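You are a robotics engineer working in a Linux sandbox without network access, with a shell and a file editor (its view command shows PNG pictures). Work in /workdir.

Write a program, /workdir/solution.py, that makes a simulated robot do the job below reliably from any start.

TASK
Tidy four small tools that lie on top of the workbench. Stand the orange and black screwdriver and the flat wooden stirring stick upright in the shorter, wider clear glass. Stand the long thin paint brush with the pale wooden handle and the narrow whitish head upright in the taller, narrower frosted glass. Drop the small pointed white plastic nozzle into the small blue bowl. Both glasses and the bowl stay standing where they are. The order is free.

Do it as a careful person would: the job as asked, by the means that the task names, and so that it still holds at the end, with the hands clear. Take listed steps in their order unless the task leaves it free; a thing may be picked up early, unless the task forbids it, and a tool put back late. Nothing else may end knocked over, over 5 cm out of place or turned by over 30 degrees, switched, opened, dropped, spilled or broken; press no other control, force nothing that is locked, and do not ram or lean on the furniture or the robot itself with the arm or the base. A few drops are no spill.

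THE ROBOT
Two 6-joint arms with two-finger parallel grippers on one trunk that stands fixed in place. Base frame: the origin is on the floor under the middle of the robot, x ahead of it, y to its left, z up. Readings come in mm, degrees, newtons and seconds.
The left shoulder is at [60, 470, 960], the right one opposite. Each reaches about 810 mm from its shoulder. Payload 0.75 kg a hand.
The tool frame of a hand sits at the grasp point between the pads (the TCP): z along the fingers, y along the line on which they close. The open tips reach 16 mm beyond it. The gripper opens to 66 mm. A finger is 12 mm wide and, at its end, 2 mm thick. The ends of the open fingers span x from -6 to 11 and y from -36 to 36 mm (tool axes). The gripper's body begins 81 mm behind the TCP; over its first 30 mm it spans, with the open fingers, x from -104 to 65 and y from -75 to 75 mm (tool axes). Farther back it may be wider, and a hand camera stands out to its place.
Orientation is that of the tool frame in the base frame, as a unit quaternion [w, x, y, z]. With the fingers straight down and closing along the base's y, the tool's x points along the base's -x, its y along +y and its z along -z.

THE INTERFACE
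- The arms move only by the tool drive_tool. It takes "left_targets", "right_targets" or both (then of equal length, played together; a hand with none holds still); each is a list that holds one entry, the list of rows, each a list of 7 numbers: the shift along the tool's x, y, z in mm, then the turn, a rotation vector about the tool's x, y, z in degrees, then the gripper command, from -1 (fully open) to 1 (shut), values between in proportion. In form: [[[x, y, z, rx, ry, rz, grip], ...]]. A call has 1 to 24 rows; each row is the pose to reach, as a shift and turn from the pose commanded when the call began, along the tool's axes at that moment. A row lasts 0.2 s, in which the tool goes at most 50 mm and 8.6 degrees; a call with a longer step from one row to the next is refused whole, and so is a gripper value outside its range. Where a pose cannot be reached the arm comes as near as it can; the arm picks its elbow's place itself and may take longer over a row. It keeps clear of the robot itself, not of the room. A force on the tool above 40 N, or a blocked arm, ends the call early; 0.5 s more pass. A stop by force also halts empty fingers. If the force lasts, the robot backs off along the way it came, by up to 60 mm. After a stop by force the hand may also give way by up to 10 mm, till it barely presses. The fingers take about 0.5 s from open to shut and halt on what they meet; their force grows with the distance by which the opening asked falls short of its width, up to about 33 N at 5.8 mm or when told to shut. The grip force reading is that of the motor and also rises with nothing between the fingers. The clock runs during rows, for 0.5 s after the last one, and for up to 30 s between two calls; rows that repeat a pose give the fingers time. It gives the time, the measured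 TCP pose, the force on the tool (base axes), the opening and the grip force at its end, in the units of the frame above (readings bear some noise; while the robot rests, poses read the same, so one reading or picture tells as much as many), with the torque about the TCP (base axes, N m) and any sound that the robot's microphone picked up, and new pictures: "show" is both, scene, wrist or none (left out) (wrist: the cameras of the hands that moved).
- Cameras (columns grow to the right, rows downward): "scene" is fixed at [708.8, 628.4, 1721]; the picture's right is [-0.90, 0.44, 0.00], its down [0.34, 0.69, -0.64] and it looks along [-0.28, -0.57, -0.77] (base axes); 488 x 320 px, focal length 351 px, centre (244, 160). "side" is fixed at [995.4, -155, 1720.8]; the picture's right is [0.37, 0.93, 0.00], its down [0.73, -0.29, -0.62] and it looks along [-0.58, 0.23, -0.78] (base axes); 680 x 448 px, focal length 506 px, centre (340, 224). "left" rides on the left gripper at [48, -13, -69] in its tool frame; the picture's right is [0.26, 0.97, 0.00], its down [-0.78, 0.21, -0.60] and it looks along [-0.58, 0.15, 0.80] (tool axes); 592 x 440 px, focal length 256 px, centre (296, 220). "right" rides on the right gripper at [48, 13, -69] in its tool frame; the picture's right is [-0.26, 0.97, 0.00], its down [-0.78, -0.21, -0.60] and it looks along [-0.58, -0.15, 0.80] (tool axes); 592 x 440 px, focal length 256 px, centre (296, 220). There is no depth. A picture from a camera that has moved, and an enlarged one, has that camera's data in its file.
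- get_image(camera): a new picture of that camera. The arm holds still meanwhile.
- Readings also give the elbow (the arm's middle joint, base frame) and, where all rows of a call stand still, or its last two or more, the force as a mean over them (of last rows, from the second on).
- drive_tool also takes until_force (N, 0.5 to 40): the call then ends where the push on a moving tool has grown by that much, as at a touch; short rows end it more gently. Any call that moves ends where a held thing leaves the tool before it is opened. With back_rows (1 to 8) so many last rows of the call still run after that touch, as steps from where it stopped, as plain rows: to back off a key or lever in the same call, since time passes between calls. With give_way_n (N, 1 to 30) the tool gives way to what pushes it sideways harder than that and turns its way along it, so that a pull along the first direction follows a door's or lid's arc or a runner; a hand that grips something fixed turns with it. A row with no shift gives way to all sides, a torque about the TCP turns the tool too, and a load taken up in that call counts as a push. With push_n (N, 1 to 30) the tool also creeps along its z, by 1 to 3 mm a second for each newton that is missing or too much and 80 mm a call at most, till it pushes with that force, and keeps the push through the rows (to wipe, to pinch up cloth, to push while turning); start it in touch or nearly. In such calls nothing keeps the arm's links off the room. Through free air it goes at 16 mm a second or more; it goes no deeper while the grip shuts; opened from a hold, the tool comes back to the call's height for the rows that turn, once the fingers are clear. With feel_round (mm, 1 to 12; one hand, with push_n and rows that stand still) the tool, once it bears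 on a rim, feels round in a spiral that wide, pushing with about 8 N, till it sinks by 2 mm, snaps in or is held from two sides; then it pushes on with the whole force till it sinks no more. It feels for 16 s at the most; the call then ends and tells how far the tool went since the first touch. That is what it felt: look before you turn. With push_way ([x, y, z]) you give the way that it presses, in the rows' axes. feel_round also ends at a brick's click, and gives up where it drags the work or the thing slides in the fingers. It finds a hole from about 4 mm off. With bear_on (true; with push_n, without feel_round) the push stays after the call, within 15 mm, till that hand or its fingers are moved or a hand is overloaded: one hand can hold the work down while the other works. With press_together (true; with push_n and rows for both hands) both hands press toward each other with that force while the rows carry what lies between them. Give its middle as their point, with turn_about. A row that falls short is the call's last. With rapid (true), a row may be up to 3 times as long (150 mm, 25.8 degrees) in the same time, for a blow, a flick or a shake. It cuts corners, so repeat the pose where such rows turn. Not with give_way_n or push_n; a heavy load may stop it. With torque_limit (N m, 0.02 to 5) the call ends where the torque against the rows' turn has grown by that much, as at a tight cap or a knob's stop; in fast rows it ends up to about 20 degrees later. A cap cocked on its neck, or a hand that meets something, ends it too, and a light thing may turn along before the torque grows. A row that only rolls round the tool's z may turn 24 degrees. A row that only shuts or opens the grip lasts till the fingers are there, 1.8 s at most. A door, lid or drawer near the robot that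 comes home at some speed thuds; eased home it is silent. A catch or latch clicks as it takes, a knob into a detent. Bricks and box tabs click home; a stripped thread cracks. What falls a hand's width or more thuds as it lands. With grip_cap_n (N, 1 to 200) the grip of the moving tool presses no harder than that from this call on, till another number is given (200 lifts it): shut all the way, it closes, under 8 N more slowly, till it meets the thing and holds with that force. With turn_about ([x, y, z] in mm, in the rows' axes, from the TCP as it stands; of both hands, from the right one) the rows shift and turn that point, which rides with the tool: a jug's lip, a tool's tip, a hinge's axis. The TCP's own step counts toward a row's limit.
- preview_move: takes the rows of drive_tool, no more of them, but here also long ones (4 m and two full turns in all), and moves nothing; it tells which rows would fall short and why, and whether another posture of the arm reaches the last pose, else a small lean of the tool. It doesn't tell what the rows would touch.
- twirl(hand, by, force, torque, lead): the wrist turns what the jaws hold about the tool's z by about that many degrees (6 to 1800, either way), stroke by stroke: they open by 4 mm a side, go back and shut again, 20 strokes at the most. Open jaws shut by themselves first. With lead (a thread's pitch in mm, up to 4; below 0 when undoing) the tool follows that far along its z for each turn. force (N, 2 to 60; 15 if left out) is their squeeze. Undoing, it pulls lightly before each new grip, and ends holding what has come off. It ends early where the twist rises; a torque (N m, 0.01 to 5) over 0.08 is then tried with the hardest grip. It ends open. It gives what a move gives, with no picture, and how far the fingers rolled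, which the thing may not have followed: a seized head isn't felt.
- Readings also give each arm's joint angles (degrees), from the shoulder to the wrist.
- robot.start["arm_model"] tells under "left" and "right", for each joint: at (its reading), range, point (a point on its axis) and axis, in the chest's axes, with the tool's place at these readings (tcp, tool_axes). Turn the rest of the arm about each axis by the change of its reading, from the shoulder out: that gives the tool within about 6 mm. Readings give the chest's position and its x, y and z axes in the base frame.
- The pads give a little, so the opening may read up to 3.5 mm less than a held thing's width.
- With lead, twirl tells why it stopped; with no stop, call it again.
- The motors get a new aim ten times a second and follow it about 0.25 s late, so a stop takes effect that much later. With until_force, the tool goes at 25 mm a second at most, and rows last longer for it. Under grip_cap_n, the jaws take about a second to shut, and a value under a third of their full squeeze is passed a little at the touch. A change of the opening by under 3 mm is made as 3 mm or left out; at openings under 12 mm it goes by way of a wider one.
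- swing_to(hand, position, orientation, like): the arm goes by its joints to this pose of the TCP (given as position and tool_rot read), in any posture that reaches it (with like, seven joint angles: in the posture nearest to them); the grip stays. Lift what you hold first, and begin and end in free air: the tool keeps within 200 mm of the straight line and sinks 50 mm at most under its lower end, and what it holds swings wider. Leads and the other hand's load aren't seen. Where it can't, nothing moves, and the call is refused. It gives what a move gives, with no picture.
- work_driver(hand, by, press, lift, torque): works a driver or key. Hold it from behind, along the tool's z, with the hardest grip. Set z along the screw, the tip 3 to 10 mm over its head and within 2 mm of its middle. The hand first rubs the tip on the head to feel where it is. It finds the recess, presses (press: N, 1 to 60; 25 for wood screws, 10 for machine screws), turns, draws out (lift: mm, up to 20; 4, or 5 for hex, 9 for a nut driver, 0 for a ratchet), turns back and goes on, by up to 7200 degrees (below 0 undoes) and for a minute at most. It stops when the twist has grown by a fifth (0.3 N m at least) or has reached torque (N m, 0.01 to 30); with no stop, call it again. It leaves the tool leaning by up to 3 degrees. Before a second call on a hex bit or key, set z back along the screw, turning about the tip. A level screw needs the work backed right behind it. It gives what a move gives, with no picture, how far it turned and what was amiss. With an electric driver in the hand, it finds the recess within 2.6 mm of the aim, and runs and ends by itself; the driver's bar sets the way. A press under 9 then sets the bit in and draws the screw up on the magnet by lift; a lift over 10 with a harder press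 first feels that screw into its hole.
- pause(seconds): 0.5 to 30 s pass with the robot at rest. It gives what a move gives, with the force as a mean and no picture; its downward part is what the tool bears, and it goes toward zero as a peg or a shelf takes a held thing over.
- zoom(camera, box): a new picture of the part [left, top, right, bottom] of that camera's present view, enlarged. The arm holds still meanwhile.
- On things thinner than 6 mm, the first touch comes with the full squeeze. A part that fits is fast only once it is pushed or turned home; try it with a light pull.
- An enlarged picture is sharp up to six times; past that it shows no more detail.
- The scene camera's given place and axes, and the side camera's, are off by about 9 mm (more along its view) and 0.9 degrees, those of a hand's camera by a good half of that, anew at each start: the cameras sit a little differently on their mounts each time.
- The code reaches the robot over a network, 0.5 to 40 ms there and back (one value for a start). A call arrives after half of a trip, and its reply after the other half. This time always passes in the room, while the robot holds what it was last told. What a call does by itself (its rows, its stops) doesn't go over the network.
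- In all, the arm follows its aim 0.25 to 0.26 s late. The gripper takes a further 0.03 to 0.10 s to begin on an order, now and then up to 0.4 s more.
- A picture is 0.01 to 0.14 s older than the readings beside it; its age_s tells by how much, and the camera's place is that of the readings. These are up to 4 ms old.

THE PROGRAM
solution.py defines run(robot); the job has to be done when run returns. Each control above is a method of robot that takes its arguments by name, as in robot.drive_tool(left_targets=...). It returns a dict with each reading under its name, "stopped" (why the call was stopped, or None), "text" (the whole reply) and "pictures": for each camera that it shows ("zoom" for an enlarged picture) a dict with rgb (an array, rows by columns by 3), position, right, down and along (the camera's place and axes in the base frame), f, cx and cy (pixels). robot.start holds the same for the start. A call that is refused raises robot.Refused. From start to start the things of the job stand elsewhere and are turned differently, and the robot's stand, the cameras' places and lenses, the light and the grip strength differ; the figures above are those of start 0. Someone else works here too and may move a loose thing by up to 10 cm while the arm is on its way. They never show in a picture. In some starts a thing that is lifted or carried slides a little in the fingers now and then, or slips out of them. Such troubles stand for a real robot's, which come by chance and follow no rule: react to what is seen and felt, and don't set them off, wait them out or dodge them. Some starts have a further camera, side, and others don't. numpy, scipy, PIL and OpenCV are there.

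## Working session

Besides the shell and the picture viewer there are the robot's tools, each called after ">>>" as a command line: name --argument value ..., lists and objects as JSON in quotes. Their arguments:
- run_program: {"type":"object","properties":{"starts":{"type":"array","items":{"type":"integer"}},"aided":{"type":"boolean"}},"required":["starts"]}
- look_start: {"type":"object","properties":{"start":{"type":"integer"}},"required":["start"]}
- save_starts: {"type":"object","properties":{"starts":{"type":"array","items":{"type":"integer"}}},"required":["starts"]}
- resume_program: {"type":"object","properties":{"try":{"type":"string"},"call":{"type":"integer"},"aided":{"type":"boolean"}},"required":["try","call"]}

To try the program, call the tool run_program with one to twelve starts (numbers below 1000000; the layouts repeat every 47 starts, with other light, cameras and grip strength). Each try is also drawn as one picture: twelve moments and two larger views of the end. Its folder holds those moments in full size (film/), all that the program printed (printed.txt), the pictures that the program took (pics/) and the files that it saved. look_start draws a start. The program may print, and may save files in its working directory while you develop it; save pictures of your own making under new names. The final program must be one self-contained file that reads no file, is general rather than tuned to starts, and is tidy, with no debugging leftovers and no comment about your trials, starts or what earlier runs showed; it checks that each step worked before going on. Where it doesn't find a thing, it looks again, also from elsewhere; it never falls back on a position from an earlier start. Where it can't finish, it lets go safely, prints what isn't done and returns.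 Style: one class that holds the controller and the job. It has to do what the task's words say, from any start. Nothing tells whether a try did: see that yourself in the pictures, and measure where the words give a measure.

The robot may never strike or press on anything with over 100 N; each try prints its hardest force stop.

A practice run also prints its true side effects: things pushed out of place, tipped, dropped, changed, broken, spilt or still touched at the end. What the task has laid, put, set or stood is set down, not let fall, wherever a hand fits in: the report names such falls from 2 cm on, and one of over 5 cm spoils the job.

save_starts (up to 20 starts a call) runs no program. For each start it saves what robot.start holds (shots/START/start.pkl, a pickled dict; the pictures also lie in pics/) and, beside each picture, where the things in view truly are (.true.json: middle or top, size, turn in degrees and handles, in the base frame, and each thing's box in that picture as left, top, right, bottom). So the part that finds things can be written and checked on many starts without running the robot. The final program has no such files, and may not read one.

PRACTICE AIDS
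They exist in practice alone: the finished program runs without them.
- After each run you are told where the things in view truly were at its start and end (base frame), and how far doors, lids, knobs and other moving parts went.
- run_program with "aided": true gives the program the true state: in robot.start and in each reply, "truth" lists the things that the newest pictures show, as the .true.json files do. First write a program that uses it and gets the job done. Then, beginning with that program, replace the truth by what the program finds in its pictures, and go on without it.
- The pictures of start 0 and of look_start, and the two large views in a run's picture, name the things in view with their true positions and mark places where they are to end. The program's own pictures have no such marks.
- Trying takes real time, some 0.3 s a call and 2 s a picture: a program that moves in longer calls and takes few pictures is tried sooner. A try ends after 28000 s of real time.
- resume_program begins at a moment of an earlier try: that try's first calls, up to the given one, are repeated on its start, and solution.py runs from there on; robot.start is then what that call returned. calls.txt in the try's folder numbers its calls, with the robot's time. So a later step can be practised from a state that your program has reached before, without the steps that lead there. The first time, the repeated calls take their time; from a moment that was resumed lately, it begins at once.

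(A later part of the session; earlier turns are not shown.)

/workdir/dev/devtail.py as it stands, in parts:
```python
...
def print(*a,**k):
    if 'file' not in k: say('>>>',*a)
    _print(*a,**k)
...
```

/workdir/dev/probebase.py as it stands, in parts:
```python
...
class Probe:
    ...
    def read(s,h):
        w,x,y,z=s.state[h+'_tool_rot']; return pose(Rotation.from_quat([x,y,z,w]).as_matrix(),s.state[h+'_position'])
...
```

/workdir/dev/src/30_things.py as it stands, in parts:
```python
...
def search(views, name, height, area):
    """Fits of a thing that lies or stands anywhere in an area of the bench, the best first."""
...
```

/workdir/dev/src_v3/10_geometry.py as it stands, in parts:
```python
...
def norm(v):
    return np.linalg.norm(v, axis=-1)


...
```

>>> run_program --starts '[24,26,27,28,29,30,31,32,33,34,35]' --aided true

```text
start 24: the program ran to its end; ended at 392 s after 386 calls; force stops 0; side effects: none; picture: runs/016_start24/film.png
truly, at the start (base frame, mm): sash brush middle [410.0, 360.0, 922.0], turned -178.0 degrees; frosted glass middle [596.0, 298.0, 938.0], turned 111.0 degrees; cross screwdriver middle [408.0, 94.0, 895.0], turned -144.0 degrees; drinking glass middle [556.0, 70.0, 929.0], turned -80.0 degrees; stirring stick middle [368.0, -44.0, 882.0], turned 9.0 degrees; cartridge nozzle middle [411.0, -191.0, 887.0], turned 71.0 degrees; small bowl middle [632.0, -131.0, 902.0], turned -86.0 degrees; cordless driver bit middle [370.0, 412.0, 908.0], turned to -0.5 degrees (shut 0.0, open 360.0); cordless driver direction switch middle [496.0, 398.0, 907.0], slid to 0.0 (shut 0.0, open 14.0); cordless driver trigger middle [447.0, 476.0, 909.0], slid to -0.0 (shut 0.0, open 8.0); cordless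 driver middle [460.0, 484.0, 909.0], turned -170.0 degrees
truly, at the end (base frame, mm): sash brush middle [581.0, 310.0, 1027.0], turned 115.0 degrees; frosted glass middle [596.0, 298.0, 938.0], turned 111.0 degrees; cross screwdriver middle [557.0, 70.0, 993.0], turned -178.0 degrees; drinking glass middle [556.0, 70.0, 929.0], turned -80.0 degrees; stirring stick middle [520.0, 58.0, 1030.0], turned 19.0 degrees; cartridge nozzle middle [639.0, -145.0, 891.0], turned -144.0 degrees; small bowl middle [632.0, -131.0, 902.0], turned -86.0 degrees; cordless driver bit middle [370.0, 412.0, 908.0], turned to -0.5 degrees (shut 0.0, open 360.0); cordless driver trigger middle [447.0, 476.0, 909.0], slid to -0.0 (shut 0.0, open 8.0); cordless driver middle [460.0, 484.0, 909.0], turned -170.0 degrees; battery pack A middle [457.0, 593.0, 911.0], turned -170.0 degrees; cordless driver direction switch middle [496.0, 398.0, 907.0], slid to 0.0 (shut 0.0, open 14.0); battery pack A latch middle [498.0, 603.0, 911.0], turned to 0.0 degrees (shut 0.0, open 60.0)
truly, parts that move: cordless driver bit turns from 0 (shut) to 360 (open) degrees: -0.5 at the start, -0.5 to -0.5 on the way, -0.5 at the end; cordless driver direction switch slides from 0 (shut) to 14 (open) mm: 0 at the start, 0 to 0 on the way, 0 at the end; cordless driver trigger slides from 0 (shut) to 8 (open) mm: -0 at the start, -0 to -0 on the way, -0 at the end; battery pack A latch turns from 0 (shut) to 60 (open) degrees: 0 at the start, 0 to 0 on the way, 0 at the end; heat gun switch slides from 0 (shut) to 14 (open) mm: 0 at the start, 0 to 0 on the way, 0 at the end
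[ WARN:0@182.267] global loadsave.cpp:1063 imwrite_ Unsupported depth image for selected encoder is fallbacked to CV_8U.
the left hand was stopped: stopped in row 6 (left hand): the held thing left the tool; the commanded pose is now the measured one
the nozzle is in the bowl
the screwdriver is in the clear glass
the stick is in the clear glass
the brush is in the frosted glass

start 26: the program ran to its end; ended at 349 s after 364 calls; force stops 0; side effects: none; picture: runs/016_start26/film.png
truly, at the start (base frame, mm): sash brush middle [409.0, 360.0, 922.0], turned -178.0 degrees; frosted glass middle [607.0, 266.0, 938.0], turned -149.0 degrees; cross screwdriver middle [465.0, 253.0, 895.0], turned -80.0 degrees; drinking glass middle [401.0, 60.0, 929.0], turned -108.0 degrees; stirring stick middle [470.0, -10.0, 882.0], turned 0.0 degrees; cartridge nozzle middle [398.0, -129.0, 887.0], turned -132.0 degrees; small bowl middle [554.0, -138.0, 902.0], turned -49.0 degrees; cordless driver bit middle [370.0, 412.0, 908.0], turned to -0.5 degrees (shut 0.0, open 360.0); cordless driver direction switch middle [496.0, 398.0, 907.0], slid to 0.0 (shut 0.0, open 14.0)
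truly, at the end (base frame, mm): sash brush middle [588.0, 261.0, 1027.0], turned 108.0 degrees; frosted glass middle [607.0, 266.0, 938.0], turned -149.0 degrees; cross screwdriver middle [404.0, 60.0, 993.0], turned -179.0 degrees; drinking glass middle [401.0, 60.0, 929.0], turned -108.0 degrees; stirring stick middle [361.0, 65.0, 1028.0], turned -10.0 degrees; cartridge nozzle middle [565.0, -151.0, 890.0], turned -134.0 degrees; small bowl middle [554.0, -138.0, 902.0], turned -49.0 degrees; cordless driver bit middle [370.0, 412.0, 908.0], turned to -0.5 degrees (shut 0.0, open 360.0); cordless driver trigger middle [447.0, 476.0, 909.0], slid to -0.0 (shut 0.0, open 8.0); cordless driver middle [459.0, 485.0, 909.0], turned -170.0 degrees; battery pack A middle [457.0, 593.0, 911.0], turned -170.0 degrees; cordless driver direction switch middle [496.0, 398.0, 907.0], slid to 0.0 (shut 0.0, open 14.0); battery pack A latch middle [497.0, 603.0, 911.0], turned to 0.0 degrees (shut 0.0, open 60.0)
truly, parts that move: cordless driver bit turns from 0 (shut) to 360 (open) degrees: -0.5 at the start, -0.5 to -0.5 on the way, -0.5 at the end; cordless driver direction switch slides from 0 (shut) to 14 (open) mm: 0 at the start, 0 to 0 on the way, 0 at the end; cordless driver trigger slides from 0 (shut) to 8 (open) mm: -0 at the start, -0 to -0 on the way, -0 at the end; battery pack A latch turns from 0 (shut) to 60 (open) degrees: 0 at the start, 0 to 0 on the way, 0 at the end; heat gun switch slides from 0 (shut) to 14 (open) mm: 0 at the start, 0 to 0 on the way, 0 at the end
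[ WARN:0@206.650] global loadsave.cpp:1063 imwrite_ Unsupported depth image for selected encoder is fallbacked to CV_8U.
the nozzle is in the bowl
the screwdriver is in the clear glass
the stick is in the clear glass
the brush is in the frosted glass

start 27: the program ran to its end; ended at 551 s after 518 calls; force stops 0; side effects: none; picture: runs/016_start27/film.png
truly, at the start (base frame, mm): sash brush middle [359.0, 360.0, 922.0], turned -178.0 degrees; frosted glass middle [580.0, 316.0, 938.0], turned -164.0 degrees; cross screwdriver middle [417.0, 168.0, 895.0], turned -171.0 degrees; drinking glass middle [474.0, 68.0, 929.0], turned -129.0 degrees; stirring stick middle [483.0, -7.0, 882.0], turned 0.0 degrees; cartridge nozzle middle [298.0, -144.0, 887.0], turned -67.0 degrees; small bowl middle [514.0, -132.0, 902.0], turned -25.0 degrees; cordless driver bit middle [320.0, 412.0, 908.0], turned to -0.5 degrees (shut 0.0, open 360.0); cordless driver direction switch middle [446.0, 398.0, 907.0], slid to 0.0 (shut 0.0, open 14.0); cordless driver trigger middle [397.0, 476.0, 909.0], slid to -0.0 (shut 0.0, open 8.0); cordless driver middle [409.0, 485.0, 909.0], turned -170.0 degrees
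truly, at the end (base frame, mm): sash brush middle [561.0, 314.0, 1027.0], turned 123.0 degrees; frosted glass middle [580.0, 316.0, 938.0], turned -164.0 degrees; cross screwdriver middle [473.0, 70.0, 993.0], turned 166.0 degrees; drinking glass middle [474.0, 68.0, 929.0], turned -129.0 degrees; stirring stick middle [459.0, 35.0, 1030.0], turned 67.0 degrees; cartridge nozzle middle [502.0, -126.0, 888.0], turned -115.0 degrees; small bowl middle [514.0, -132.0, 902.0], turned -25.0 degrees; cordless driver bit middle [320.0, 412.0, 908.0], turned to -0.5 degrees (shut 0.0, open 360.0); cordless driver trigger middle [397.0, 476.0, 909.0], slid to -0.0 (shut 0.0, open 8.0); cordless driver middle [409.0, 485.0, 909.0], turned -170.0 degrees; battery pack A middle [407.0, 593.0, 911.0], turned -170.0 degrees; cordless driver direction switch middle [446.0, 398.0, 907.0], slid to 0.0 (shut 0.0, open 14.0); battery pack A latch middle [447.0, 603.0, 911.0], turned to 0.0 degrees (shut 0.0, open 60.0)
truly, parts that move: cordless driver bit turns from 0 (shut) to 360 (open) degrees: -0.5 at the start, -0.5 to -0.5 on the way, -0.5 at the end; cordless driver direction switch slides from 0 (shut) to 14 (open) mm: 0 at the start, 0 to 0 on the way, 0 at the end; cordless driver trigger slides from 0 (shut) to 8 (open) mm: -0 at the start, -0 to -0 on the way, -0 at the end; battery pack A latch turns from 0 (shut) to 60 (open) degrees: 0 at the start, 0 to 0 on the way, 0 at the end; heat gun switch slides from 0 (shut) to 14 (open) mm: 0 at the start, 0 to 0 on the way, 0 at the end
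[ WARN:0@170.736] global loadsave.cpp:1063 imwrite_ Unsupported depth image for selected encoder is fallbacked to CV_8U.
the left hand finds no way to put the screwdriver away
the stick meets something on its way down
the nozzle is in the bowl
the screwdriver is in the clear glass
the stick is in the clear glass
the brush is in the frosted glass

start 28: the program ran to its end; ended at 428 s after 407 calls; force stops 1, the hardest at 40 N; side effects: none; picture: runs/016_start28/film.png
truly, at the start (base frame, mm): sash brush middle [409.0, 360.0, 922.0], turned -178.0 degrees; frosted glass middle [497.0, 281.0, 938.0], turned 96.0 degrees; cross screwdriver middle [367.0, 185.0, 895.0], turned -178.0 degrees; drinking glass middle [579.0, 44.0, 929.0], turned -59.0 degrees; stirring stick middle [397.0, -42.0, 882.0], turned 83.0 degrees; cartridge nozzle middle [306.0, -74.0, 887.0], turned 6.0 degrees; small bowl middle [544.0, -158.0, 902.0], turned 18.0 degrees; cordless driver bit middle [370.0, 412.0, 908.0], turned to -0.5 degrees (shut 0.0, open 360.0); cordless driver direction switch middle [496.0, 398.0, 907.0], slid to 0.0 (shut 0.0, open 14.0); cordless driver trigger middle [447.0, 476.0, 909.0], slid to -0.0 (shut 0.0, open 8.0); cordless driver middle [459.0, 485.0, 909.0], turned -170.0 degrees
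truly, at the end (base frame, mm): sash brush middle [504.0, 300.0, 1027.0], turned 119.0 degrees; frosted glass middle [497.0, 281.0, 938.0], turned 96.0 degrees; cross screwdriver middle [582.0, 46.0, 993.0], turned 171.0 degrees; drinking glass middle [579.0, 44.0, 929.0], turned -59.0 degrees; stirring stick middle [539.0, 47.0, 1028.0], turned 175.0 degrees; cartridge nozzle middle [553.0, -168.0, 889.0], turned -113.0 degrees; small bowl middle [544.0, -158.0, 902.0], turned 18.0 degrees; cordless driver bit middle [370.0, 412.0, 908.0], turned to -0.5 degrees (shut 0.0, open 360.0); cordless driver trigger middle [447.0, 476.0, 909.0], slid to -0.0 (shut 0.0, open 8.0); cordless driver middle [459.0, 485.0, 909.0], turned -170.0 degrees; battery pack A middle [457.0, 593.0, 911.0], turned -170.0 degrees; cordless driver direction switch middle [496.0, 398.0, 907.0], slid to 0.0 (shut 0.0, open 14.0); battery pack A latch middle [497.0, 603.0, 911.0], turned to 0.0 degrees (shut 0.0, open 60.0)
truly, parts that move: cordless driver bit turns from 0 (shut) to 360 (open) degrees: -0.5 at the start, -0.5 to -0.5 on the way, -0.5 at the end; cordless driver direction switch slides from 0 (shut) to 14 (open) mm: 0 at the start, 0 to 0 on the way, 0 at the end; cordless driver trigger slides from 0 (shut) to 8 (open) mm: -0 at the start, -0 to -0 on the way, -0 at the end; battery pack A latch turns from 0 (shut) to 60 (open) degrees: 0 at the start, 0 to 0 on the way, 0 at the end; heat gun switch slides from 0 (shut) to 14 (open) mm: 0 at the start, 0 to 0 on the way, 0 at the end
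[ WARN:0@178.328] global loadsave.cpp:1063 imwrite_ Unsupported depth image for selected encoder is fallbacked to CV_8U.
the stick has been moved
the left hand was stopped: stopped in row 1 (left hand): the force on the tool passed its limit at 40 N (the readings are from after the stop); the commanded pose is now the measured one
the nozzle is in the bowl
the screwdriver is in the clear glass
the stick is in the clear glass
the brush is in the frosted glass

start 29: the program ran to its end; ended at 366 s after 366 calls; force stops 0; side effects: none; picture: runs/016_start29/film.png
truly, at the start (base frame, mm): sash brush middle [410.0, 357.0, 931.0], turned -179.0 degrees; frosted glass middle [632.0, 292.0, 938.0], turned 84.0 degrees; cross screwdriver middle [469.0, 232.0, 895.0], turned -16.0 degrees; drinking glass middle [446.0, 86.0, 929.0], turned 20.0 degrees; stirring stick middle [372.0, -13.0, 882.0], turned 0.0 degrees; cartridge nozzle middle [451.0, -122.0, 887.0], turned 74.0 degrees; small bowl middle [684.0, -156.0, 902.0], turned 99.0 degrees; cordless driver bit middle [370.0, 412.0, 908.0], turned to -0.5 degrees (shut 0.0, open 360.0); cordless driver direction switch middle [496.0, 398.0, 907.0], slid to 0.0 (shut 0.0, open 14.0)
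truly, at the end (base frame, mm): sash brush middle [645.0, 307.0, 1027.0], turned 123.0 degrees; frosted glass middle [632.0, 292.0, 938.0], turned 84.0 degrees; cross screwdriver middle [449.0, 87.0, 993.0], turned 153.0 degrees; drinking glass middle [446.0, 86.0, 929.0], turned 20.0 degrees; stirring stick middle [407.0, 90.0, 1029.0], turned -6.0 degrees; cartridge nozzle middle [679.0, -141.0, 889.0], turned -173.0 degrees; small bowl middle [684.0, -156.0, 902.0], turned 99.0 degrees; cordless driver bit middle [370.0, 412.0, 908.0], turned to -0.5 degrees (shut 0.0, open 360.0); cordless driver trigger middle [447.0, 476.0, 909.0], slid to -0.0 (shut 0.0, open 8.0); cordless driver middle [459.0, 485.0, 909.0], turned -170.0 degrees; battery pack A middle [457.0, 593.0, 911.0], turned -170.0 degrees; cordless driver direction switch middle [496.0, 398.0, 907.0], slid to 0.0 (shut 0.0, open 14.0); battery pack A latch middle [497.0, 603.0, 911.0], turned to 0.0 degrees (shut 0.0, open 60.0)
truly, parts that move: cordless driver bit turns from 0 (shut) to 360 (open) degrees: -0.5 at the start, -0.5 to -0.5 on the way, -0.5 at the end; cordless driver direction switch slides from 0 (shut) to 14 (open) mm: 0 at the start, 0 to 0 on the way, 0 at the end; cordless driver trigger slides from 0 (shut) to 8 (open) mm: -0 at the start, -0 to -0 on the way, -0 at the end; battery pack A latch turns from 0 (shut) to 60 (open) degrees: 0 at the start, 0 to 0 on the way, 0 at the end; heat gun switch slides from 0 (shut) to 14 (open) mm: 0 at the start, 0 to 0 on the way, 0 at the end
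[ WARN:0@152.919] global loadsave.cpp:1063 imwrite_ Unsupported depth image for selected encoder is fallbacked to CV_8U.
the nozzle is in the bowl
the screwdriver is in the clear glass
the stick is in the clear glass
the brush is in the frosted glass

start 30: the program ran to its end; ended at 370 s after 320 calls; force stops 0; side effects: none; picture: runs/016_start30/film.png
truly, at the start (base frame, mm): sash brush middle [460.0, 310.0, 922.0], turned -178.0 degrees; frosted glass middle [609.0, 269.0, 938.0], turned 25.0 degrees; cross screwdriver middle [454.0, 94.0, 895.0], turned 0.0 degrees; drinking glass middle [495.0, 27.0, 929.0], turned -89.0 degrees; stirring stick middle [520.0, -60.0, 882.0], turned 0.0 degrees; cartridge nozzle middle [462.0, -163.0, 887.0], turned 4.0 degrees; small bowl middle [637.0, -194.0, 902.0], turned 22.0 degrees; cordless driver bit middle [420.0, 362.0, 908.0], turned to -0.5 degrees (shut 0.0, open 360.0)
truly, at the end (base frame, mm): sash brush middle [590.0, 271.0, 1028.0], turned 117.0 degrees; frosted glass middle [609.0, 269.0, 938.0], turned 25.0 degrees; cross screwdriver middle [509.0, 43.0, 993.0], turned 58.0 degrees; drinking glass middle [495.0, 27.0, 929.0], turned -89.0 degrees; stirring stick middle [460.0, 14.0, 1030.0], turned 17.0 degrees; cartridge nozzle middle [631.0, -195.0, 892.0], turned -153.0 degrees; small bowl middle [637.0, -194.0, 902.0], turned 22.0 degrees; cordless driver bit middle [420.0, 362.0, 908.0], turned to -0.5 degrees (shut 0.0, open 360.0); cordless driver trigger middle [497.0, 426.0, 909.0], slid to -0.0 (shut 0.0, open 8.0); battery pack A middle [507.0, 543.0, 911.0], turned -170.0 degrees; cordless driver middle [510.0, 434.0, 909.0], turned -170.0 degrees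; battery pack A latch middle [548.0, 553.0, 911.0], turned to 0.0 degrees (shut 0.0, open 60.0); cordless driver direction switch middle [546.0, 348.0, 907.0], slid to 0.0 (shut 0.0, open 14.0)
truly, parts that move: cordless driver bit turns from 0 (shut) to 360 (open) degrees: -0.5 at the start, -0.5 to -0.5 on the way, -0.5 at the end; cordless driver trigger slides from 0 (shut) to 8 (open) mm: -0 at the start, -0 to -0 on the way, -0 at the end; battery pack A latch turns from 0 (shut) to 60 (open) degrees: 0 at the start, 0 to 0 on the way, 0 at the end; cordless driver direction switch slides from 0 (shut) to 14 (open) mm: 0 at the start, 0 to 0 on the way, 0 at the end; heat gun switch slides from 0 (shut) to 14 (open) mm: 0 at the start, 0 to 0 on the way, 0 at the end
[ WARN:0@193.838] global loadsave.cpp:1063 imwrite_ Unsupported depth image for selected encoder is fallbacked to CV_8U.
the nozzle is in the bowl
the screwdriver is in the clear glass
the stick is in the clear glass
the brush is in the frosted glass

start 31: the program ran to its end; ended at 358 s after 344 calls; force stops 0; side effects: none; picture: runs/016_start31/film.png
truly, at the start (base frame, mm): sash brush middle [409.0, 360.0, 922.0], turned -178.0 degrees; frosted glass middle [514.0, 176.0, 938.0], turned -144.0 degrees; cross screwdriver middle [338.0, 161.0, 895.0], turned -166.0 degrees; drinking glass middle [580.0, 66.0, 929.0], turned 23.0 degrees; stirring stick middle [490.0, -19.0, 882.0], turned 2.0 degrees; cartridge nozzle middle [414.0, -171.0, 887.0], turned -151.0 degrees; small bowl middle [590.0, -163.0, 902.0], turned -52.0 degrees; cordless driver bit middle [370.0, 412.0, 908.0], turned to -0.5 degrees (shut 0.0, open 360.0)
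truly, at the end (base frame, mm): sash brush middle [502.0, 191.0, 1027.0], turned 105.0 degrees; frosted glass middle [514.0, 176.0, 938.0], turned -144.0 degrees; cross screwdriver middle [581.0, 66.0, 993.0], turned 171.0 degrees; drinking glass middle [580.0, 66.0, 929.0], turned 23.0 degrees; stirring stick middle [542.0, 76.0, 1029.0], turned -16.0 degrees; cartridge nozzle middle [577.0, -154.0, 889.0], turned -150.0 degrees; small bowl middle [590.0, -163.0, 902.0], turned -52.0 degrees; cordless driver bit middle [370.0, 412.0, 908.0], turned to -0.5 degrees (shut 0.0, open 360.0); cordless driver trigger middle [447.0, 476.0, 909.0], slid to -0.0 (shut 0.0, open 8.0); cordless driver middle [459.0, 485.0, 909.0], turned -170.0 degrees; battery pack A middle [457.0, 593.0, 911.0], turned -170.0 degrees; cordless driver direction switch middle [496.0, 398.0, 907.0], slid to 0.0 (shut 0.0, open 14.0); battery pack A latch middle [497.0, 603.0, 911.0], turned to 0.0 degrees (shut 0.0, open 60.0)
truly, parts that move: cordless driver bit turns from 0 (shut) to 360 (open) degrees: -0.5 at the start, -0.5 to -0.5 on the way, -0.5 at the end; cordless driver trigger slides from 0 (shut) to 8 (open) mm: -0 at the start, -0 to -0 on the way, -0 at the end; cordless driver direction switch slides from 0 (shut) to 14 (open) mm: 0 at the start, 0 to 0 on the way, 0 at the end; battery pack A latch turns from 0 (shut) to 60 (open) degrees: 0 at the start, 0 to 0 on the way, 0 at the end; heat gun switch slides from 0 (shut) to 14 (open) mm: 0 at the start, 0 to 0 on the way, 0 at the end
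[ WARN:0@175.074] global loadsave.cpp:1063 imwrite_ Unsupported depth image for selected encoder is fallbacked to CV_8U.
the nozzle is in the bowl
the screwdriver is in the clear glass
the stick is in the clear glass
the brush is in the frosted glass

start 32: the program ran to its end; ended at 348 s after 349 calls; force stops 0; side effects: none; picture: runs/016_start32/film.png
truly, at the start (base frame, mm): sash brush middle [409.0, 360.0, 922.0], turned -178.0 degrees; frosted glass middle [524.0, 314.0, 938.0], turned 20.0 degrees; cross screwdriver middle [423.0, 194.0, 895.0], turned 180.0 degrees; drinking glass middle [462.0, 63.0, 929.0], turned 110.0 degrees; stirring stick middle [470.0, -10.0, 882.0], turned 0.0 degrees; cartridge nozzle middle [396.0, -213.0, 887.0], turned -14.0 degrees; small bowl middle [674.0, -116.0, 902.0], turned 70.0 degrees; cordless driver bit middle [370.0, 412.0, 908.0], turned to -0.5 degrees (shut 0.0, open 360.0); cordless driver direction switch middle [496.0, 398.0, 907.0], slid to 0.0 (shut 0.0, open 14.0); cordless driver trigger middle [447.0, 476.0, 909.0], slid to -0.0 (shut 0.0, open 8.0); cordless driver middle [459.0, 485.0, 909.0], turned -170.0 degrees
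truly, at the end (base frame, mm): sash brush middle [507.0, 323.0, 1027.0], turned 119.0 degrees; frosted glass middle [524.0, 314.0, 938.0], turned 20.0 degrees; cross screwdriver middle [465.0, 64.0, 993.0], turned -179.0 degrees; drinking glass middle [462.0, 63.0, 929.0], turned 110.0 degrees; stirring stick middle [422.0, 65.0, 1028.0], turned -6.0 degrees; cartridge nozzle middle [669.0, -102.0, 888.0], turned -179.0 degrees; small bowl middle [674.0, -116.0, 902.0], turned 70.0 degrees; cordless driver bit middle [370.0, 412.0, 908.0], turned to -0.5 degrees (shut 0.0, open 360.0); cordless driver trigger middle [447.0, 476.0, 909.0], slid to -0.0 (shut 0.0, open 8.0); cordless driver middle [459.0, 485.0, 909.0], turned -170.0 degrees; battery pack A middle [457.0, 593.0, 911.0], turned -170.0 degrees; cordless driver direction switch middle [496.0, 398.0, 907.0], slid to 0.0 (shut 0.0, open 14.0)
truly, parts that move: cordless driver bit turns from 0 (shut) to 360 (open) degrees: -0.5 at the start, -0.5 to -0.5 on the way, -0.5 at the end; cordless driver direction switch slides from 0 (shut) to 14 (open) mm: 0 at the start, 0 to 0 on the way, 0 at the end; cordless driver trigger slides from 0 (shut) to 8 (open) mm: -0 at the start, -0 to -0 on the way, -0 at the end; battery pack A latch turns from 0 (shut) to 60 (open) degrees: 0 at the start, 0 to 0 on the way, 0 at the end; heat gun switch slides from 0 (shut) to 14 (open) mm: 0 at the start, 0 to 0 on the way, 0 at the end
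[ WARN:0@200.095] global loadsave.cpp:1063 imwrite_ Unsupported depth image for selected encoder is fallbacked to CV_8U.
the nozzle is in the bowl
the screwdriver is in the clear glass
the stick is in the clear glass
the brush is in the frosted glass

start 33: the program ran to its end; ended at 460 s after 429 calls; force stops 1, the hardest at 41 N; side effects: none; picture: runs/016_start33/film.png
truly, at the start (base frame, mm): sash brush middle [363.0, 353.0, 924.0], turned -151.0 degrees; frosted glass middle [505.0, 256.0, 938.0], turned 60.0 degrees; cross screwdriver middle [350.0, 219.0, 895.0], turned 24.0 degrees; drinking glass middle [461.0, 85.0, 929.0], turned -6.0 degrees; stirring stick middle [370.0, -70.0, 882.0], turned 89.0 degrees; cartridge nozzle middle [244.0, -146.0, 887.0], turned 34.0 degrees; small bowl middle [517.0, -137.0, 902.0], turned -89.0 degrees; cordless driver bit middle [320.0, 412.0, 908.0], turned to -0.5 degrees (shut 0.0, open 360.0); cordless driver direction switch middle [446.0, 398.0, 907.0], slid to 0.0 (shut 0.0, open 14.0); cordless driver trigger middle [397.0, 476.0, 909.0], slid to -0.0 (shut 0.0, open 8.0); cordless driver middle [409.0, 485.0, 909.0], turned -170.0 degrees
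truly, at the end (base frame, mm): sash brush middle [522.0, 267.0, 1027.0], turned 177.0 degrees; frosted glass middle [505.0, 256.0, 938.0], turned 60.0 degrees; cross screwdriver middle [483.0, 88.0, 993.0], turned 4.0 degrees; drinking glass middle [461.0, 85.0, 929.0], turned -6.0 degrees; stirring stick middle [423.0, 72.0, 1028.0], turned 20.0 degrees; cartridge nozzle middle [527.0, -147.0, 888.0], turned -120.0 degrees; small bowl middle [517.0, -137.0, 902.0], turned -89.0 degrees; cordless driver bit middle [320.0, 412.0, 908.0], turned to -0.5 degrees (shut 0.0, open 360.0); cordless driver trigger middle [397.0, 476.0, 909.0], slid to -0.0 (shut 0.0, open 8.0); cordless driver middle [409.0, 485.0, 909.0], turned -170.0 degrees; battery pack A middle [407.0, 593.0, 911.0], turned -170.0 degrees; cordless driver direction switch middle [446.0, 398.0, 907.0], slid to 0.0 (shut 0.0, open 14.0)
truly, parts that move: cordless driver bit turns from 0 (shut) to 360 (open) degrees: -0.5 at the start, -0.5 to -0.5 on the way, -0.5 at the end; cordless driver direction switch slides from 0 (shut) to 14 (open) mm: 0 at the start, 0 to 0 on the way, 0 at the end; cordless driver trigger slides from 0 (shut) to 8 (open) mm: -0 at the start, -0 to -0 on the way, -0 at the end; battery pack A latch turns from 0 (shut) to 60 (open) degrees: 0 at the start, 0 to 0 on the way, 0 at the end; heat gun switch slides from 0 (shut) to 14 (open) mm: 0 at the start, 0 to 0 on the way, 0 at the end
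[ WARN:0@212.607] global loadsave.cpp:1063 imwrite_ Unsupported depth image for selected encoder is fallbacked to CV_8U.
the left hand was stopped: stopped in row 9 (left hand): the held thing left the tool; the commanded pose is now the measured one
the right hand was stopped: stopped in row 1 (right hand): the force on the tool passed its limit at 41 N (the readings are from after the stop); the commanded pose is now the measured one
the nozzle is in the bowl
the screwdriver is in the clear glass
the stick is in the clear glass
the brush is in the frosted glass

start 34: the program ran to its end; ended at 343 s after 322 calls; force stops 0; side effects: none; picture: runs/016_start34/film.png
truly, at the start (base frame, mm): sash brush middle [359.0, 360.0, 922.0], turned -178.0 degrees; frosted glass middle [535.0, 281.0, 938.0], turned 104.0 degrees; cross screwdriver middle [434.0, 184.0, 895.0], turned 171.0 degrees; drinking glass middle [379.0, 59.0, 929.0], turned 178.0 degrees; stirring stick middle [420.0, -10.0, 882.0], turned 0.0 degrees; cartridge nozzle middle [302.0, -66.0, 887.0], turned 51.0 degrees; small bowl middle [576.0, -112.0, 902.0], turned 15.0 degrees; cordless driver bit middle [320.0, 412.0, 908.0], turned to -0.5 degrees (shut 0.0, open 360.0); cordless driver direction switch middle [446.0, 398.0, 907.0], slid to 0.0 (shut 0.0, open 14.0); cordless driver trigger middle [397.0, 476.0, 909.0], slid to -0.0 (shut 0.0, open 8.0); cordless driver middle [409.0, 485.0, 909.0], turned -170.0 degrees
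truly, at the end (base frame, mm): sash brush middle [520.0, 268.0, 1027.0], turned 118.0 degrees; frosted glass middle [535.0, 281.0, 938.0], turned 104.0 degrees; cross screwdriver middle [381.0, 60.0, 993.0], turned 173.0 degrees; drinking glass middle [379.0, 59.0, 929.0], turned 178.0 degrees; stirring stick middle [344.0, 44.0, 1030.0], turned 26.0 degrees; cartridge nozzle middle [568.0, -107.0, 892.0], turned 175.0 degrees; small bowl middle [576.0, -112.0, 902.0], turned 15.0 degrees; cordless driver bit middle [320.0, 412.0, 908.0], turned to -0.5 degrees (shut 0.0, open 360.0); cordless driver trigger middle [397.0, 476.0, 909.0], slid to -0.0 (shut 0.0, open 8.0); cordless driver middle [409.0, 485.0, 909.0], turned -170.0 degrees; battery pack A middle [407.0, 593.0, 911.0], turned -170.0 degrees; cordless driver direction switch middle [446.0, 398.0, 907.0], slid to 0.0 (shut 0.0, open 14.0); battery pack A latch middle [447.0, 603.0, 911.0], turned to 0.0 degrees (shut 0.0, open 60.0)
truly, parts that move: cordless driver bit turns from 0 (shut) to 360 (open) degrees: -0.5 at the start, -0.5 to -0.5 on the way, -0.5 at the end; cordless driver direction switch slides from 0 (shut) to 14 (open) mm: 0 at the start, 0 to 0 on the way, 0 at the end; cordless driver trigger slides from 0 (shut) to 8 (open) mm: -0 at the start, -0 to -0 on the way, -0 at the end; battery pack A latch turns from 0 (shut) to 60 (open) degrees: 0 at the start, 0 to 0 on the way, 0 at the end; heat gun switch slides from 0 (shut) to 14 (open) mm: 0 at the start, 0 to 0 on the way, 0 at the end
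[ WARN:0@185.262] global loadsave.cpp:1063 imwrite_ Unsupported depth image for selected encoder is fallbacked to CV_8U.
the nozzle is in the bowl
the screwdriver is in the clear glass
the stick is in the clear glass
the brush is in the frosted glass

start 35: the program ran to its end; ended at 419 s after 396 calls; force stops 0; side effects: none; picture: runs/016_start35/film.png
truly, at the start (base frame, mm): sash brush middle [459.0, 360.0, 922.0], turned -178.0 degrees; frosted glass middle [632.0, 325.0, 938.0], turned -150.0 degrees; cross screwdriver middle [391.0, 208.0, 895.0], turned -8.0 degrees; drinking glass middle [626.0, 78.0, 929.0], turned -7.0 degrees; stirring stick middle [471.0, -36.0, 882.0], turned 90.0 degrees; cartridge nozzle middle [426.0, -71.0, 887.0], turned -81.0 degrees; small bowl middle [612.0, -121.0, 902.0], turned -25.0 degrees; cordless driver bit middle [420.0, 412.0, 908.0], turned to -0.5 degrees (shut 0.0, open 360.0); cordless driver direction switch middle [546.0, 398.0, 907.0], slid to 0.0 (shut 0.0, open 14.0); cordless driver trigger middle [497.0, 476.0, 909.0], slid to -0.0 (shut 0.0, open 8.0); cordless driver middle [509.0, 485.0, 909.0], turned -170.0 degrees
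truly, at the end (base frame, mm): sash brush middle [615.0, 335.0, 1027.0], turned 115.0 degrees; frosted glass middle [632.0, 325.0, 938.0], turned -150.0 degrees; cross screwdriver middle [631.0, 80.0, 993.0], turned 106.0 degrees; drinking glass middle [626.0, 78.0, 929.0], turned -7.0 degrees; stirring stick middle [592.0, 93.0, 1030.0], turned 156.0 degrees; cartridge nozzle middle [610.0, -133.0, 891.0], turned -166.0 degrees; small bowl middle [612.0, -121.0, 902.0], turned -25.0 degrees; cordless driver bit middle [420.0, 412.0, 908.0], turned to -0.5 degrees (shut 0.0, open 360.0); cordless driver trigger middle [497.0, 476.0, 909.0], slid to -0.0 (shut 0.0, open 8.0); cordless driver middle [509.0, 485.0, 909.0], turned -170.0 degrees; battery pack A middle [507.0, 593.0, 911.0], turned -170.0 degrees; cordless driver direction switch middle [546.0, 398.0, 907.0], slid to 0.0 (shut 0.0, open 14.0); battery pack A latch middle [547.0, 603.0, 911.0], turned to 0.0 degrees (shut 0.0, open 60.0)
truly, parts that move: cordless driver bit turns from 0 (shut) to 360 (open) degrees: -0.5 at the start, -0.5 to -0.5 on the way, -0.5 at the end; cordless driver direction switch slides from 0 (shut) to 14 (open) mm: 0 at the start, 0 to 0 on the way, 0 at the end; cordless driver trigger slides from 0 (shut) to 8 (open) mm: -0 at the start, -0 to -0 on the way, -0 at the end; battery pack A latch turns from 0 (shut) to 60 (open) degrees: 0 at the start, 0 to 0 on the way, 0 at the end; heat gun switch slides from 0 (shut) to 14 (open) mm: 0 at the start, 0 to 0 on the way, 0 at the end
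[ WARN:0@193.391] global loadsave.cpp:1063 imwrite_ Unsupported depth image for selected encoder is fallbacked to CV_8U.
the stick has been moved
the stick meets something on its way down
the nozzle is in the bowl
the screwdriver is in the clear glass
the stick is in the clear glass
the brush is in the frosted glass
```

```bash
cd /workdir && python dev/sum.py 016; for n in 28 33; do echo == $n; grep -B7 -A4 "force on the tool" runs/016_start$n/dev.log | cut -c1-200; done; for n in 27 35; do echo == $n; grep -B9 -A22 "meets something" runs/016_start$n/dev.log | grep -v "align\|has_moved" | cut -c1-200; done
```

```text
 24 held err/q br3/0.48 no16/0.16 sc3/0.56 st3/0.52 views 3 | first bo84 fr62 cl66 br74 sc70 st73 no91 | in br48 no75 sc53 st55 | F32 noalign 2
 26 held err/q br2/0.45 no6/0.53 sc2/0.62 st3/0.57 views 4 | first bo84 fr46 cl60 br72 sc70 st69 no90 | in br44 no66 sc58 st50 | F30 noalign 0
 27 held err/q br6/0.33 no3/0.39 sc33/0.22 st4/0.56 views 3 | first bo84 fr60 cl61 br74 sc71 st70 no83 | in br47 no56 sc36 st54 | F30 noalign 6
 28 held err/q br3/0.48 no4/0.26 sc4/0.61 st1/0.48 views 4 | first bo84 fr64 cl62 br72 sc69 st77 no86 | in br44 no79 sc57 st53 | F29 noalign 0
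 29 held err/q br2/0.48 no7/0.26 sc4/0.55 st2/0.55 views 4 | first bo85 fr53 cl65 br69 sc46 st69 no88 | in br50 no75 sc59 st58 | F30 noalign 0
 30 held err/q br2/0.33 no11/0.15 sc7/0.43 st3/0.54 views 3 | first bo87 fr53 cl66 br70 sc62 st76 no89 | in br42 no63 sc48 st58 | F27 noalign 6
 31 held err/q br2/0.49 no6/0.27 sc4/0.64 st2/0.52 views 4 | first bo84 fr56 cl62 br74 sc74 st73 no87 | in br44 no67 sc55 st47 | F31 noalign 0
 32 held err/q br2/0.44 no7/0.36 sc5/0.54 st1/0.55 views 4 | first bo84 fr57 cl61 br69 sc63 st69 no91 | in br38 no62 sc57 st42 | F29 noalign 0
 33 held err/q br2/0.40 no5/0.23 sc5/0.53 st5/0.43 views 4 | first bo85 fr64 cl73 br69 sc68 st74 no86 | in br43 no74 sc58 st42 | F29 noalign 0
 34 held err/q br1/0.53 no3/0.23 sc5/0.59 st1/0.66 views 4 | first bo84 fr56 cl61 br74 sc73 st71 no90 | in br44 no74 sc64 st62 | F32 noalign 0
 35 held err/q br2/0.45 no3/0.31 sc3/0.55 st2/0.53 views 3 | first bo85 fr56 cl69 br71 sc64 st75 no86 | in br50 no73 sc46 st58 | F37 noalign 2
== 28
[204 t227 c57]   has_moved clear glass False  q0.67/s1.9 [ 0.  -0.1 -0. ] 3
[204 t227 c57]   has_moved stick False 25 q0.74/s2.3 [ 0.9 -1.7 -0.3] 3
[206 t230 c57]   settle left 1 [ 1.7 -0.8  2.1] [-0.4 -1.  -0.8] 0.1 F [ 14.4 -18.2   0.3] trim [ 0.1  0.2  0.7  0.3 -0.4 -0.3]
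[207 t230 c57]   align left True err [-1.3  3.6  1.2] [4.1 3.8 3.7]
[209 t230 c58]   has_moved stick False 26 q0.69/s2.2 [-0.2 -0.1 -0.3] 3
[210 t232 c58]   grip left 48 -> 48.0 0.0 tcp [363.7  50.9 928.8]
[213 t236 c58]   settle left 2 [-0.6  0.9  4.1] [0.2 0.5 3.7] 0.1 F [-5.7 12.8 16.6] trim [ 0.1  1.4  0.4  0.3 -0.5  0.3]
[214 t236 c58] >>> the left hand was stopped: stopped in row 1 (left hand): the force on the tool passed its limit at 40 N (the readings are from after the stop); the commanded pose is now the measure
[215 t238 c58]   grip left 41.0 -> 40.9 0.0 tcp [362.8  42.3 896.6]
[217 t244 c58]   travel left [ 250.  470. 1200.] q [ -0.  -25.2  86.7   0.  118.5  -0. ] free 65
[218 t245 c58]   grip left 66.0 -> 66.0 0.1 tcp [ 246.1  478.5 1199.8]
[227 t248 c58]   travel left [ 334.7  298.9 1097.4] q [ 35.8 -19.1 104.9  -6.5  75.    1.5] free 65
== 33
[313 t339 c99]   has_moved clear glass False  q0.72/s2.3 [ 0.3  0.1 -0. ] 3
[313 t339 c99]   has_moved bowl False  q0.80/s2.4 [ 1.  -0.6 -0. ] 3
[314 t341 c99]   settle right 0 [ 0.5 -0.4  1.3] [ 0.5 -0.4  1.3] 0.4 F [2.1 2.9 6.8] trim [ 0.  -0.6  0.4  0.5 -0.2  0. ]
[315 t341 c100]   align right True err [-0.8 -0.9  1.4] [-0.9  0.7 -0.6]
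[317 t341 c100]   has_moved stick False 36 q0.67/s2.1 [ 0.   0.2 -0. ] 3
[318 t343 c100]   grip right 48 -> 47.9 0.1 tcp [ 369.5 -112.1  933.4]
[321 t346 c100]   settle right 2 [ 1.5 -1.7  2.7] [ 1.8 -1.6  2.9] 0.7 F [ 6.4 -0.8 21. ] trim [ 0.3 -0.2  0.8  0.9 -1.1  0. ]
[322 t347 c100] >>> the right hand was stopped: stopped in row 1 (right hand): the force on the tool passed its limit at 41 N (the readings are from after the stop); the commanded pose is now the meas
[323 t348 c100]   grip right 56.1 -> 56.1 0.1 tcp [ 369.3 -104.8  898.8]
[325 t354 c100]   travel right [ 250. -470. 1200.] q [  0.  -25.2  86.7   0.  118.4   0. ] free 65
[326 t356 c100]   grip right 66.0 -> 66.0 0.1 tcp [ 254.3 -472.6 1199.7]
[340 t359 c100]   travel left [ 310.5  272.3 1085.4] q [ 46.  -17.4 105.4 -12.7  77.7  20.4] free 65
== 27
[350 t372 c98]   load True 36 iice q 0.57 d [-32.  -1.   1.] [-0.  7.  1.] foot [ -6. -16. 126.] err [-1.  3. -1.] w22.8
[352 t376 c98]   settle right 1 [ 0.9 -1.9  2.2] [ 0.9 -0.9  0.7] 0.4 F [ -8.9 -23.9 -14.8] trim [-0.5 -0.3 -0.1  0.7  0.2 -0.2]
[359 t376 c99]   load True 37 iice q 0.61 d [-1. -0. -0.] [ 0.  0. -0.] foot [-24. -10. 137.] err [-0.  3. -2.] w22.8
[363 t381 c99]   settle right 3 [-0.5 -3.7  9.9] [-1.8 -2.2  8.9] 1.0 F [-6.4 -3.8 12.9] trim [-0.5  1.5 -0.1  1.7  0.5 -0.2]
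[363 t381 c99] >>> the stick meets something on its way down
[365 t384 c99]   travel left [ 292.9  242.1 1134.4] q [ 41.9 -18.   96.7   4.   81.6 -15.3] free 65
[372 t400 c100]   travel right [ 441.4   11.3 1249.8] q [ 44.3  19.4  51.6  32.7  46.6 145.6] free 13
[376 t403 c100]   settle right 3 [ 2.9 -0.8 -2. ] [ 1.6 -0.2 -1.3] 0.3 F [ 1.9  3.1 -4.5] trim [ 0.  -0.5  0.2  0.5  0.  -0.2]
[383 t403 c101]   load True 38 iice q 0.60 d [-1.  0.  1.] [-0.  1.  0.] foot [-14. -17. 145.] err [-3.  2. -2.] w22.8
[385 t407 c101]   settle right 1 [-2.1  0.6  0.8] [-0.9  0.4  0.4] 0.5 F [-15.4 -15.2 -14. ] trim [-0.1 -0.3  0.   0.5  0.2  0.3]
[392 t407 c102]   load True 39 iice q 0.57 d [ 1. -0. -1.] [ 0. -0. -0.] foot [-11. -25. 135.] err [-3.  1. -2.] w22.8
[393 t410 c102]   settle right 0 [-0.4 -1.5 -0.8] [-0.4 -1.5 -0.8] 0.7 F [16.1 15.7  7.3] trim [-0.1 -0.3  0.   0.5  0.2  0.3]
[399 t410 c104]   load True 40 iice q 0.58 d [-1.  0.  0.] [ 0.  0. -1.] foot [ -9. -21.  85.] err [-3.  2. -2.] w22.8
[401 t414 c104]   settle right 1 [-1.7 -0.5  1.5] [-0.8  0.3 -1.2] 0.3 F [-14.4 -12.8  -6.3] trim [-0.2  0.1 -0.2  0.9  0.4 -0.2]
== 35
[316 t342 c77]   load True 35 ecii q 0.59 d [1. 2. 1.] [ 1. -0. -1.] foot [-29.  15. 135.] err [-2.  2. -1.] w22.8
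[317 t344 c77]   settle left 0 [-0.4  1.5 -0.3] [-0.4  1.5 -0.3] 0.5 F [-24.9  14.7 -21.8] trim [ 0.  -0.4  1.1  0.  -0.4 -0.4]
[324 t344 c78]   load True 36 ecii q 0.59 d [-3. -1. -1.] [-0.  1. -1.] foot [-22.  20. 135.] err [-2.  1. -1.] w22.8
[328 t349 c78]   settle left 3 [-3.3  4.1 12.2] [-2.1  1.  12.5] 1.3 F [-10.6   6.8   9.4] trim [ 0.2  2.2  0.7 -0.2  0.9  0.4]
[328 t349 c78] >>> the stick meets something on its way down
[330 t353 c78]   travel right [ 410.1  -76.6 1119.7] q [45.4 14.3 65.2  8.3 70.5  5.9] free 65
[337 t369 c79]   travel left [ 552.   105.9 1239.5] q [  41.4   26.1   35.5  -17.1   63.1 -162.2] free 23
[341 t372 c79]   settle left 3 [-0.2 -0.5  5.2] [-0.8 -0.  -0.7] 0.3 F [ -5.2   5.8 -13.8] trim [ 0.  -0.3  1.4 -0.2 -0.7  0.5]
[348 t372 c80]   load True 37 ecii q 0.54 d [-4. -1.  2.] [-0.  1.  0.] foot [-26.  11. 138.] err [-3.  1. -0.] w22.8
[352 t378 c80]   settle left 3 [-1.1  0.8 -4.2] [ 1.2 -2.3  0.8] 0.5 F [-14.8  13.2 -10.1] trim [ 0.   0.5 -0.2  0.  -0.4 -0.3]
[358 t378 c81]   load True 38 ecii q 0.54 d [-4.  0. -2.] [0. 1. 0.] foot [-16.   3.  84.] err [-2.  2. -2.] w22.8
[360 t381 c81]   settle left 1 [ 1.3 -2.1 -0.1] [ 0.8 -0.5 -1.2] 0.3 F [ 15.1 -11.7   6.6] trim [ 0.   0.4 -0.1 -0.1  0.1 -0.2]
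[366 t381 c82]   load True 39 ecii q 0.54 d [ 2.  0. -1.] [ 0. -0. -1.] foot [-22.   9.  82.] err [-2.  2. -1.] w22.8
[367 t384 c82]   settle left 0 [0.8 1.  1.3] [0.8 1.  1.3] 0.4 F [ 19.7 -17.3   9.6] trim [ 0.   0.4 -0.1 -0.1  0.1 -0.2]
```

```bash
cd /workdir && python - <<'E'
import glob,re,numpy as np
for d in sorted(glob.glob('runs/01[3-6]_start*')):
    L=open(d+'/dev.log').read().split('\n'); F={int(l.split()[0]):np.array(l.split()[-4:-1],float) for l in open(d+'/force.txt')}
    cur=None
    for i,l in enumerate(L):
        if 'PICK' in l: cur=l.split()[-1]
        if cur=='stick' and re.search(r'grip \w+ 48 ->',l) and 'settle' in L[i+1]:
            m=re.findall(r'\[([^\]]*)\]',L[i+1]); c=int(m[0].split()[0]); n=int(L[i+1].split()[5]); cur=None
            print(d[5:].replace('_start','/'),n,m[1].split()[2],m[2].split()[2],[round(F[k][2]) for k in range(c-n,c+2) if k in F],round(np.linalg.norm(F[c+1])),end=' | ')
E
```

```text
013/0 2 3.1 3.1 [1, 8, 13, 8] 8 | 013/10 2 3.5 3.4 [3, 4, 17, 14] 18 | 013/10 2 3.1 3.1 [12, 15, 19, 16] 18 | 013/11 2 3.4 3.4 [3, -2, 6, 12] 12 | 013/12 2 3.8 3.7 [6, 10, 12, 16] 25 | 013/2 2 2.8 3. [7, 7, 5, 7] 13 | 013/3 2 2.7 2.9 [8, 8, 10, 14] 15 | 013/6 2 3.3 3.6 [1, 14, 2, 3] 28 | 013/7 2 3.3 3.1 [1, 12, 2, 6] 8 | 013/8 2 5. 2.7 [2, 2, 3, 5] 6 | 013/9 2 2.6 2.1 [0, 11, 14, 13] 25 | 014/13 2 5.7 3.2 [-1, 13, 10, 12] 16 | 014/14 2 4.4 4. [2, 2, 10, 5] 17 | 014/15 2 3.7 3.5 [4, 6, 14, 14] 18 | 014/16 2 2.9 2.9 [11, 11, 11, 14] 17 | 014/17 2 3.2 3.1 [9, 15, 7, 11] 11 | 014/18 2 3.2 3.4 [6, 16, 18, 9] 15 | 014/51 2 3.3 3.2 [12, 11, 8, 9] 17 | 014/56 2 2.4 2.3 [-1, 9, 0, 2] 31 | 014/56 2 2.8 2.7 [3, 11, 0, 1] 28 | 014/56 2 2.7 2.4 [12, 13, 21, 12] 12 | 015/103 2 2.6 2.3 [2, 10, 4, 10] 15 | 015/19 2 3. 2.8 [12, 5, 7, 7] 20 | 015/20 2 2.2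 2. [5, 13, 16, 10] 11 | 015/22 2 2.5 2.5 [9, 10, 10, 6] 15 | 015/23 2 3.9 3.9 [4, 15, 16, 11] 12 | 015/23 2 3.9 4.1 [3, 12, 2, 2] 22 | 015/23 2 3.6 3.8 [3, 5, 10, 8] 13 | 015/25 2 3.9 3.8 [6, 11, 13, 11] 13 | 015/61 2 2.6 2.7 [4, 5, 5, 7] 7 | 015/62 2 3.2 3.2 [2, 6, 9, 13] 16 | 015/63 2 3.8 3.6 [4, 12, 15, 13] 14 | 015/63 2 3.5 3.5 [10, 4, 9, 6] 19 | 015/68 2 2.9 2.8 [9, 16, 10, 12] 15 | 016/24 2 2.2 2.2 [16, 17, 14, 19] 23 | 016/26 2 4.2 4.6 [10, 8, 20, 15] 17 | 016/27 2 2.1 2.3 [11, 15, 4, 4] 19 | 016/28 2 4.1 3.7 [13, 6, 17, -1] 8 | 016/28 2 3.7 3.5 [15, 7, 13, 12] 17 | 016/29 2 3.8 3.9 [11, 11, 18, 16] 16 | 016/30 2 3.4 3.2 [3, 12, 12, 11] 14 | 016/31 2 3.7 3.4 [3, 4, 6, 10] 10 | 016/32 2 4.2 4.4 [4, 8, 9, 10] 19 | 016/33 2 2.7 2.9 [12, 19, 21, -1] 4 | 016/33 2 2.3 2.4 [15, 20, 19, 14] 14 | 016/34 2 2.5 2.6 [7, 4, 6, 7] 12 | 016/35 2 3.2 2.9 [4, 5, 10, 8] 11 | 
```

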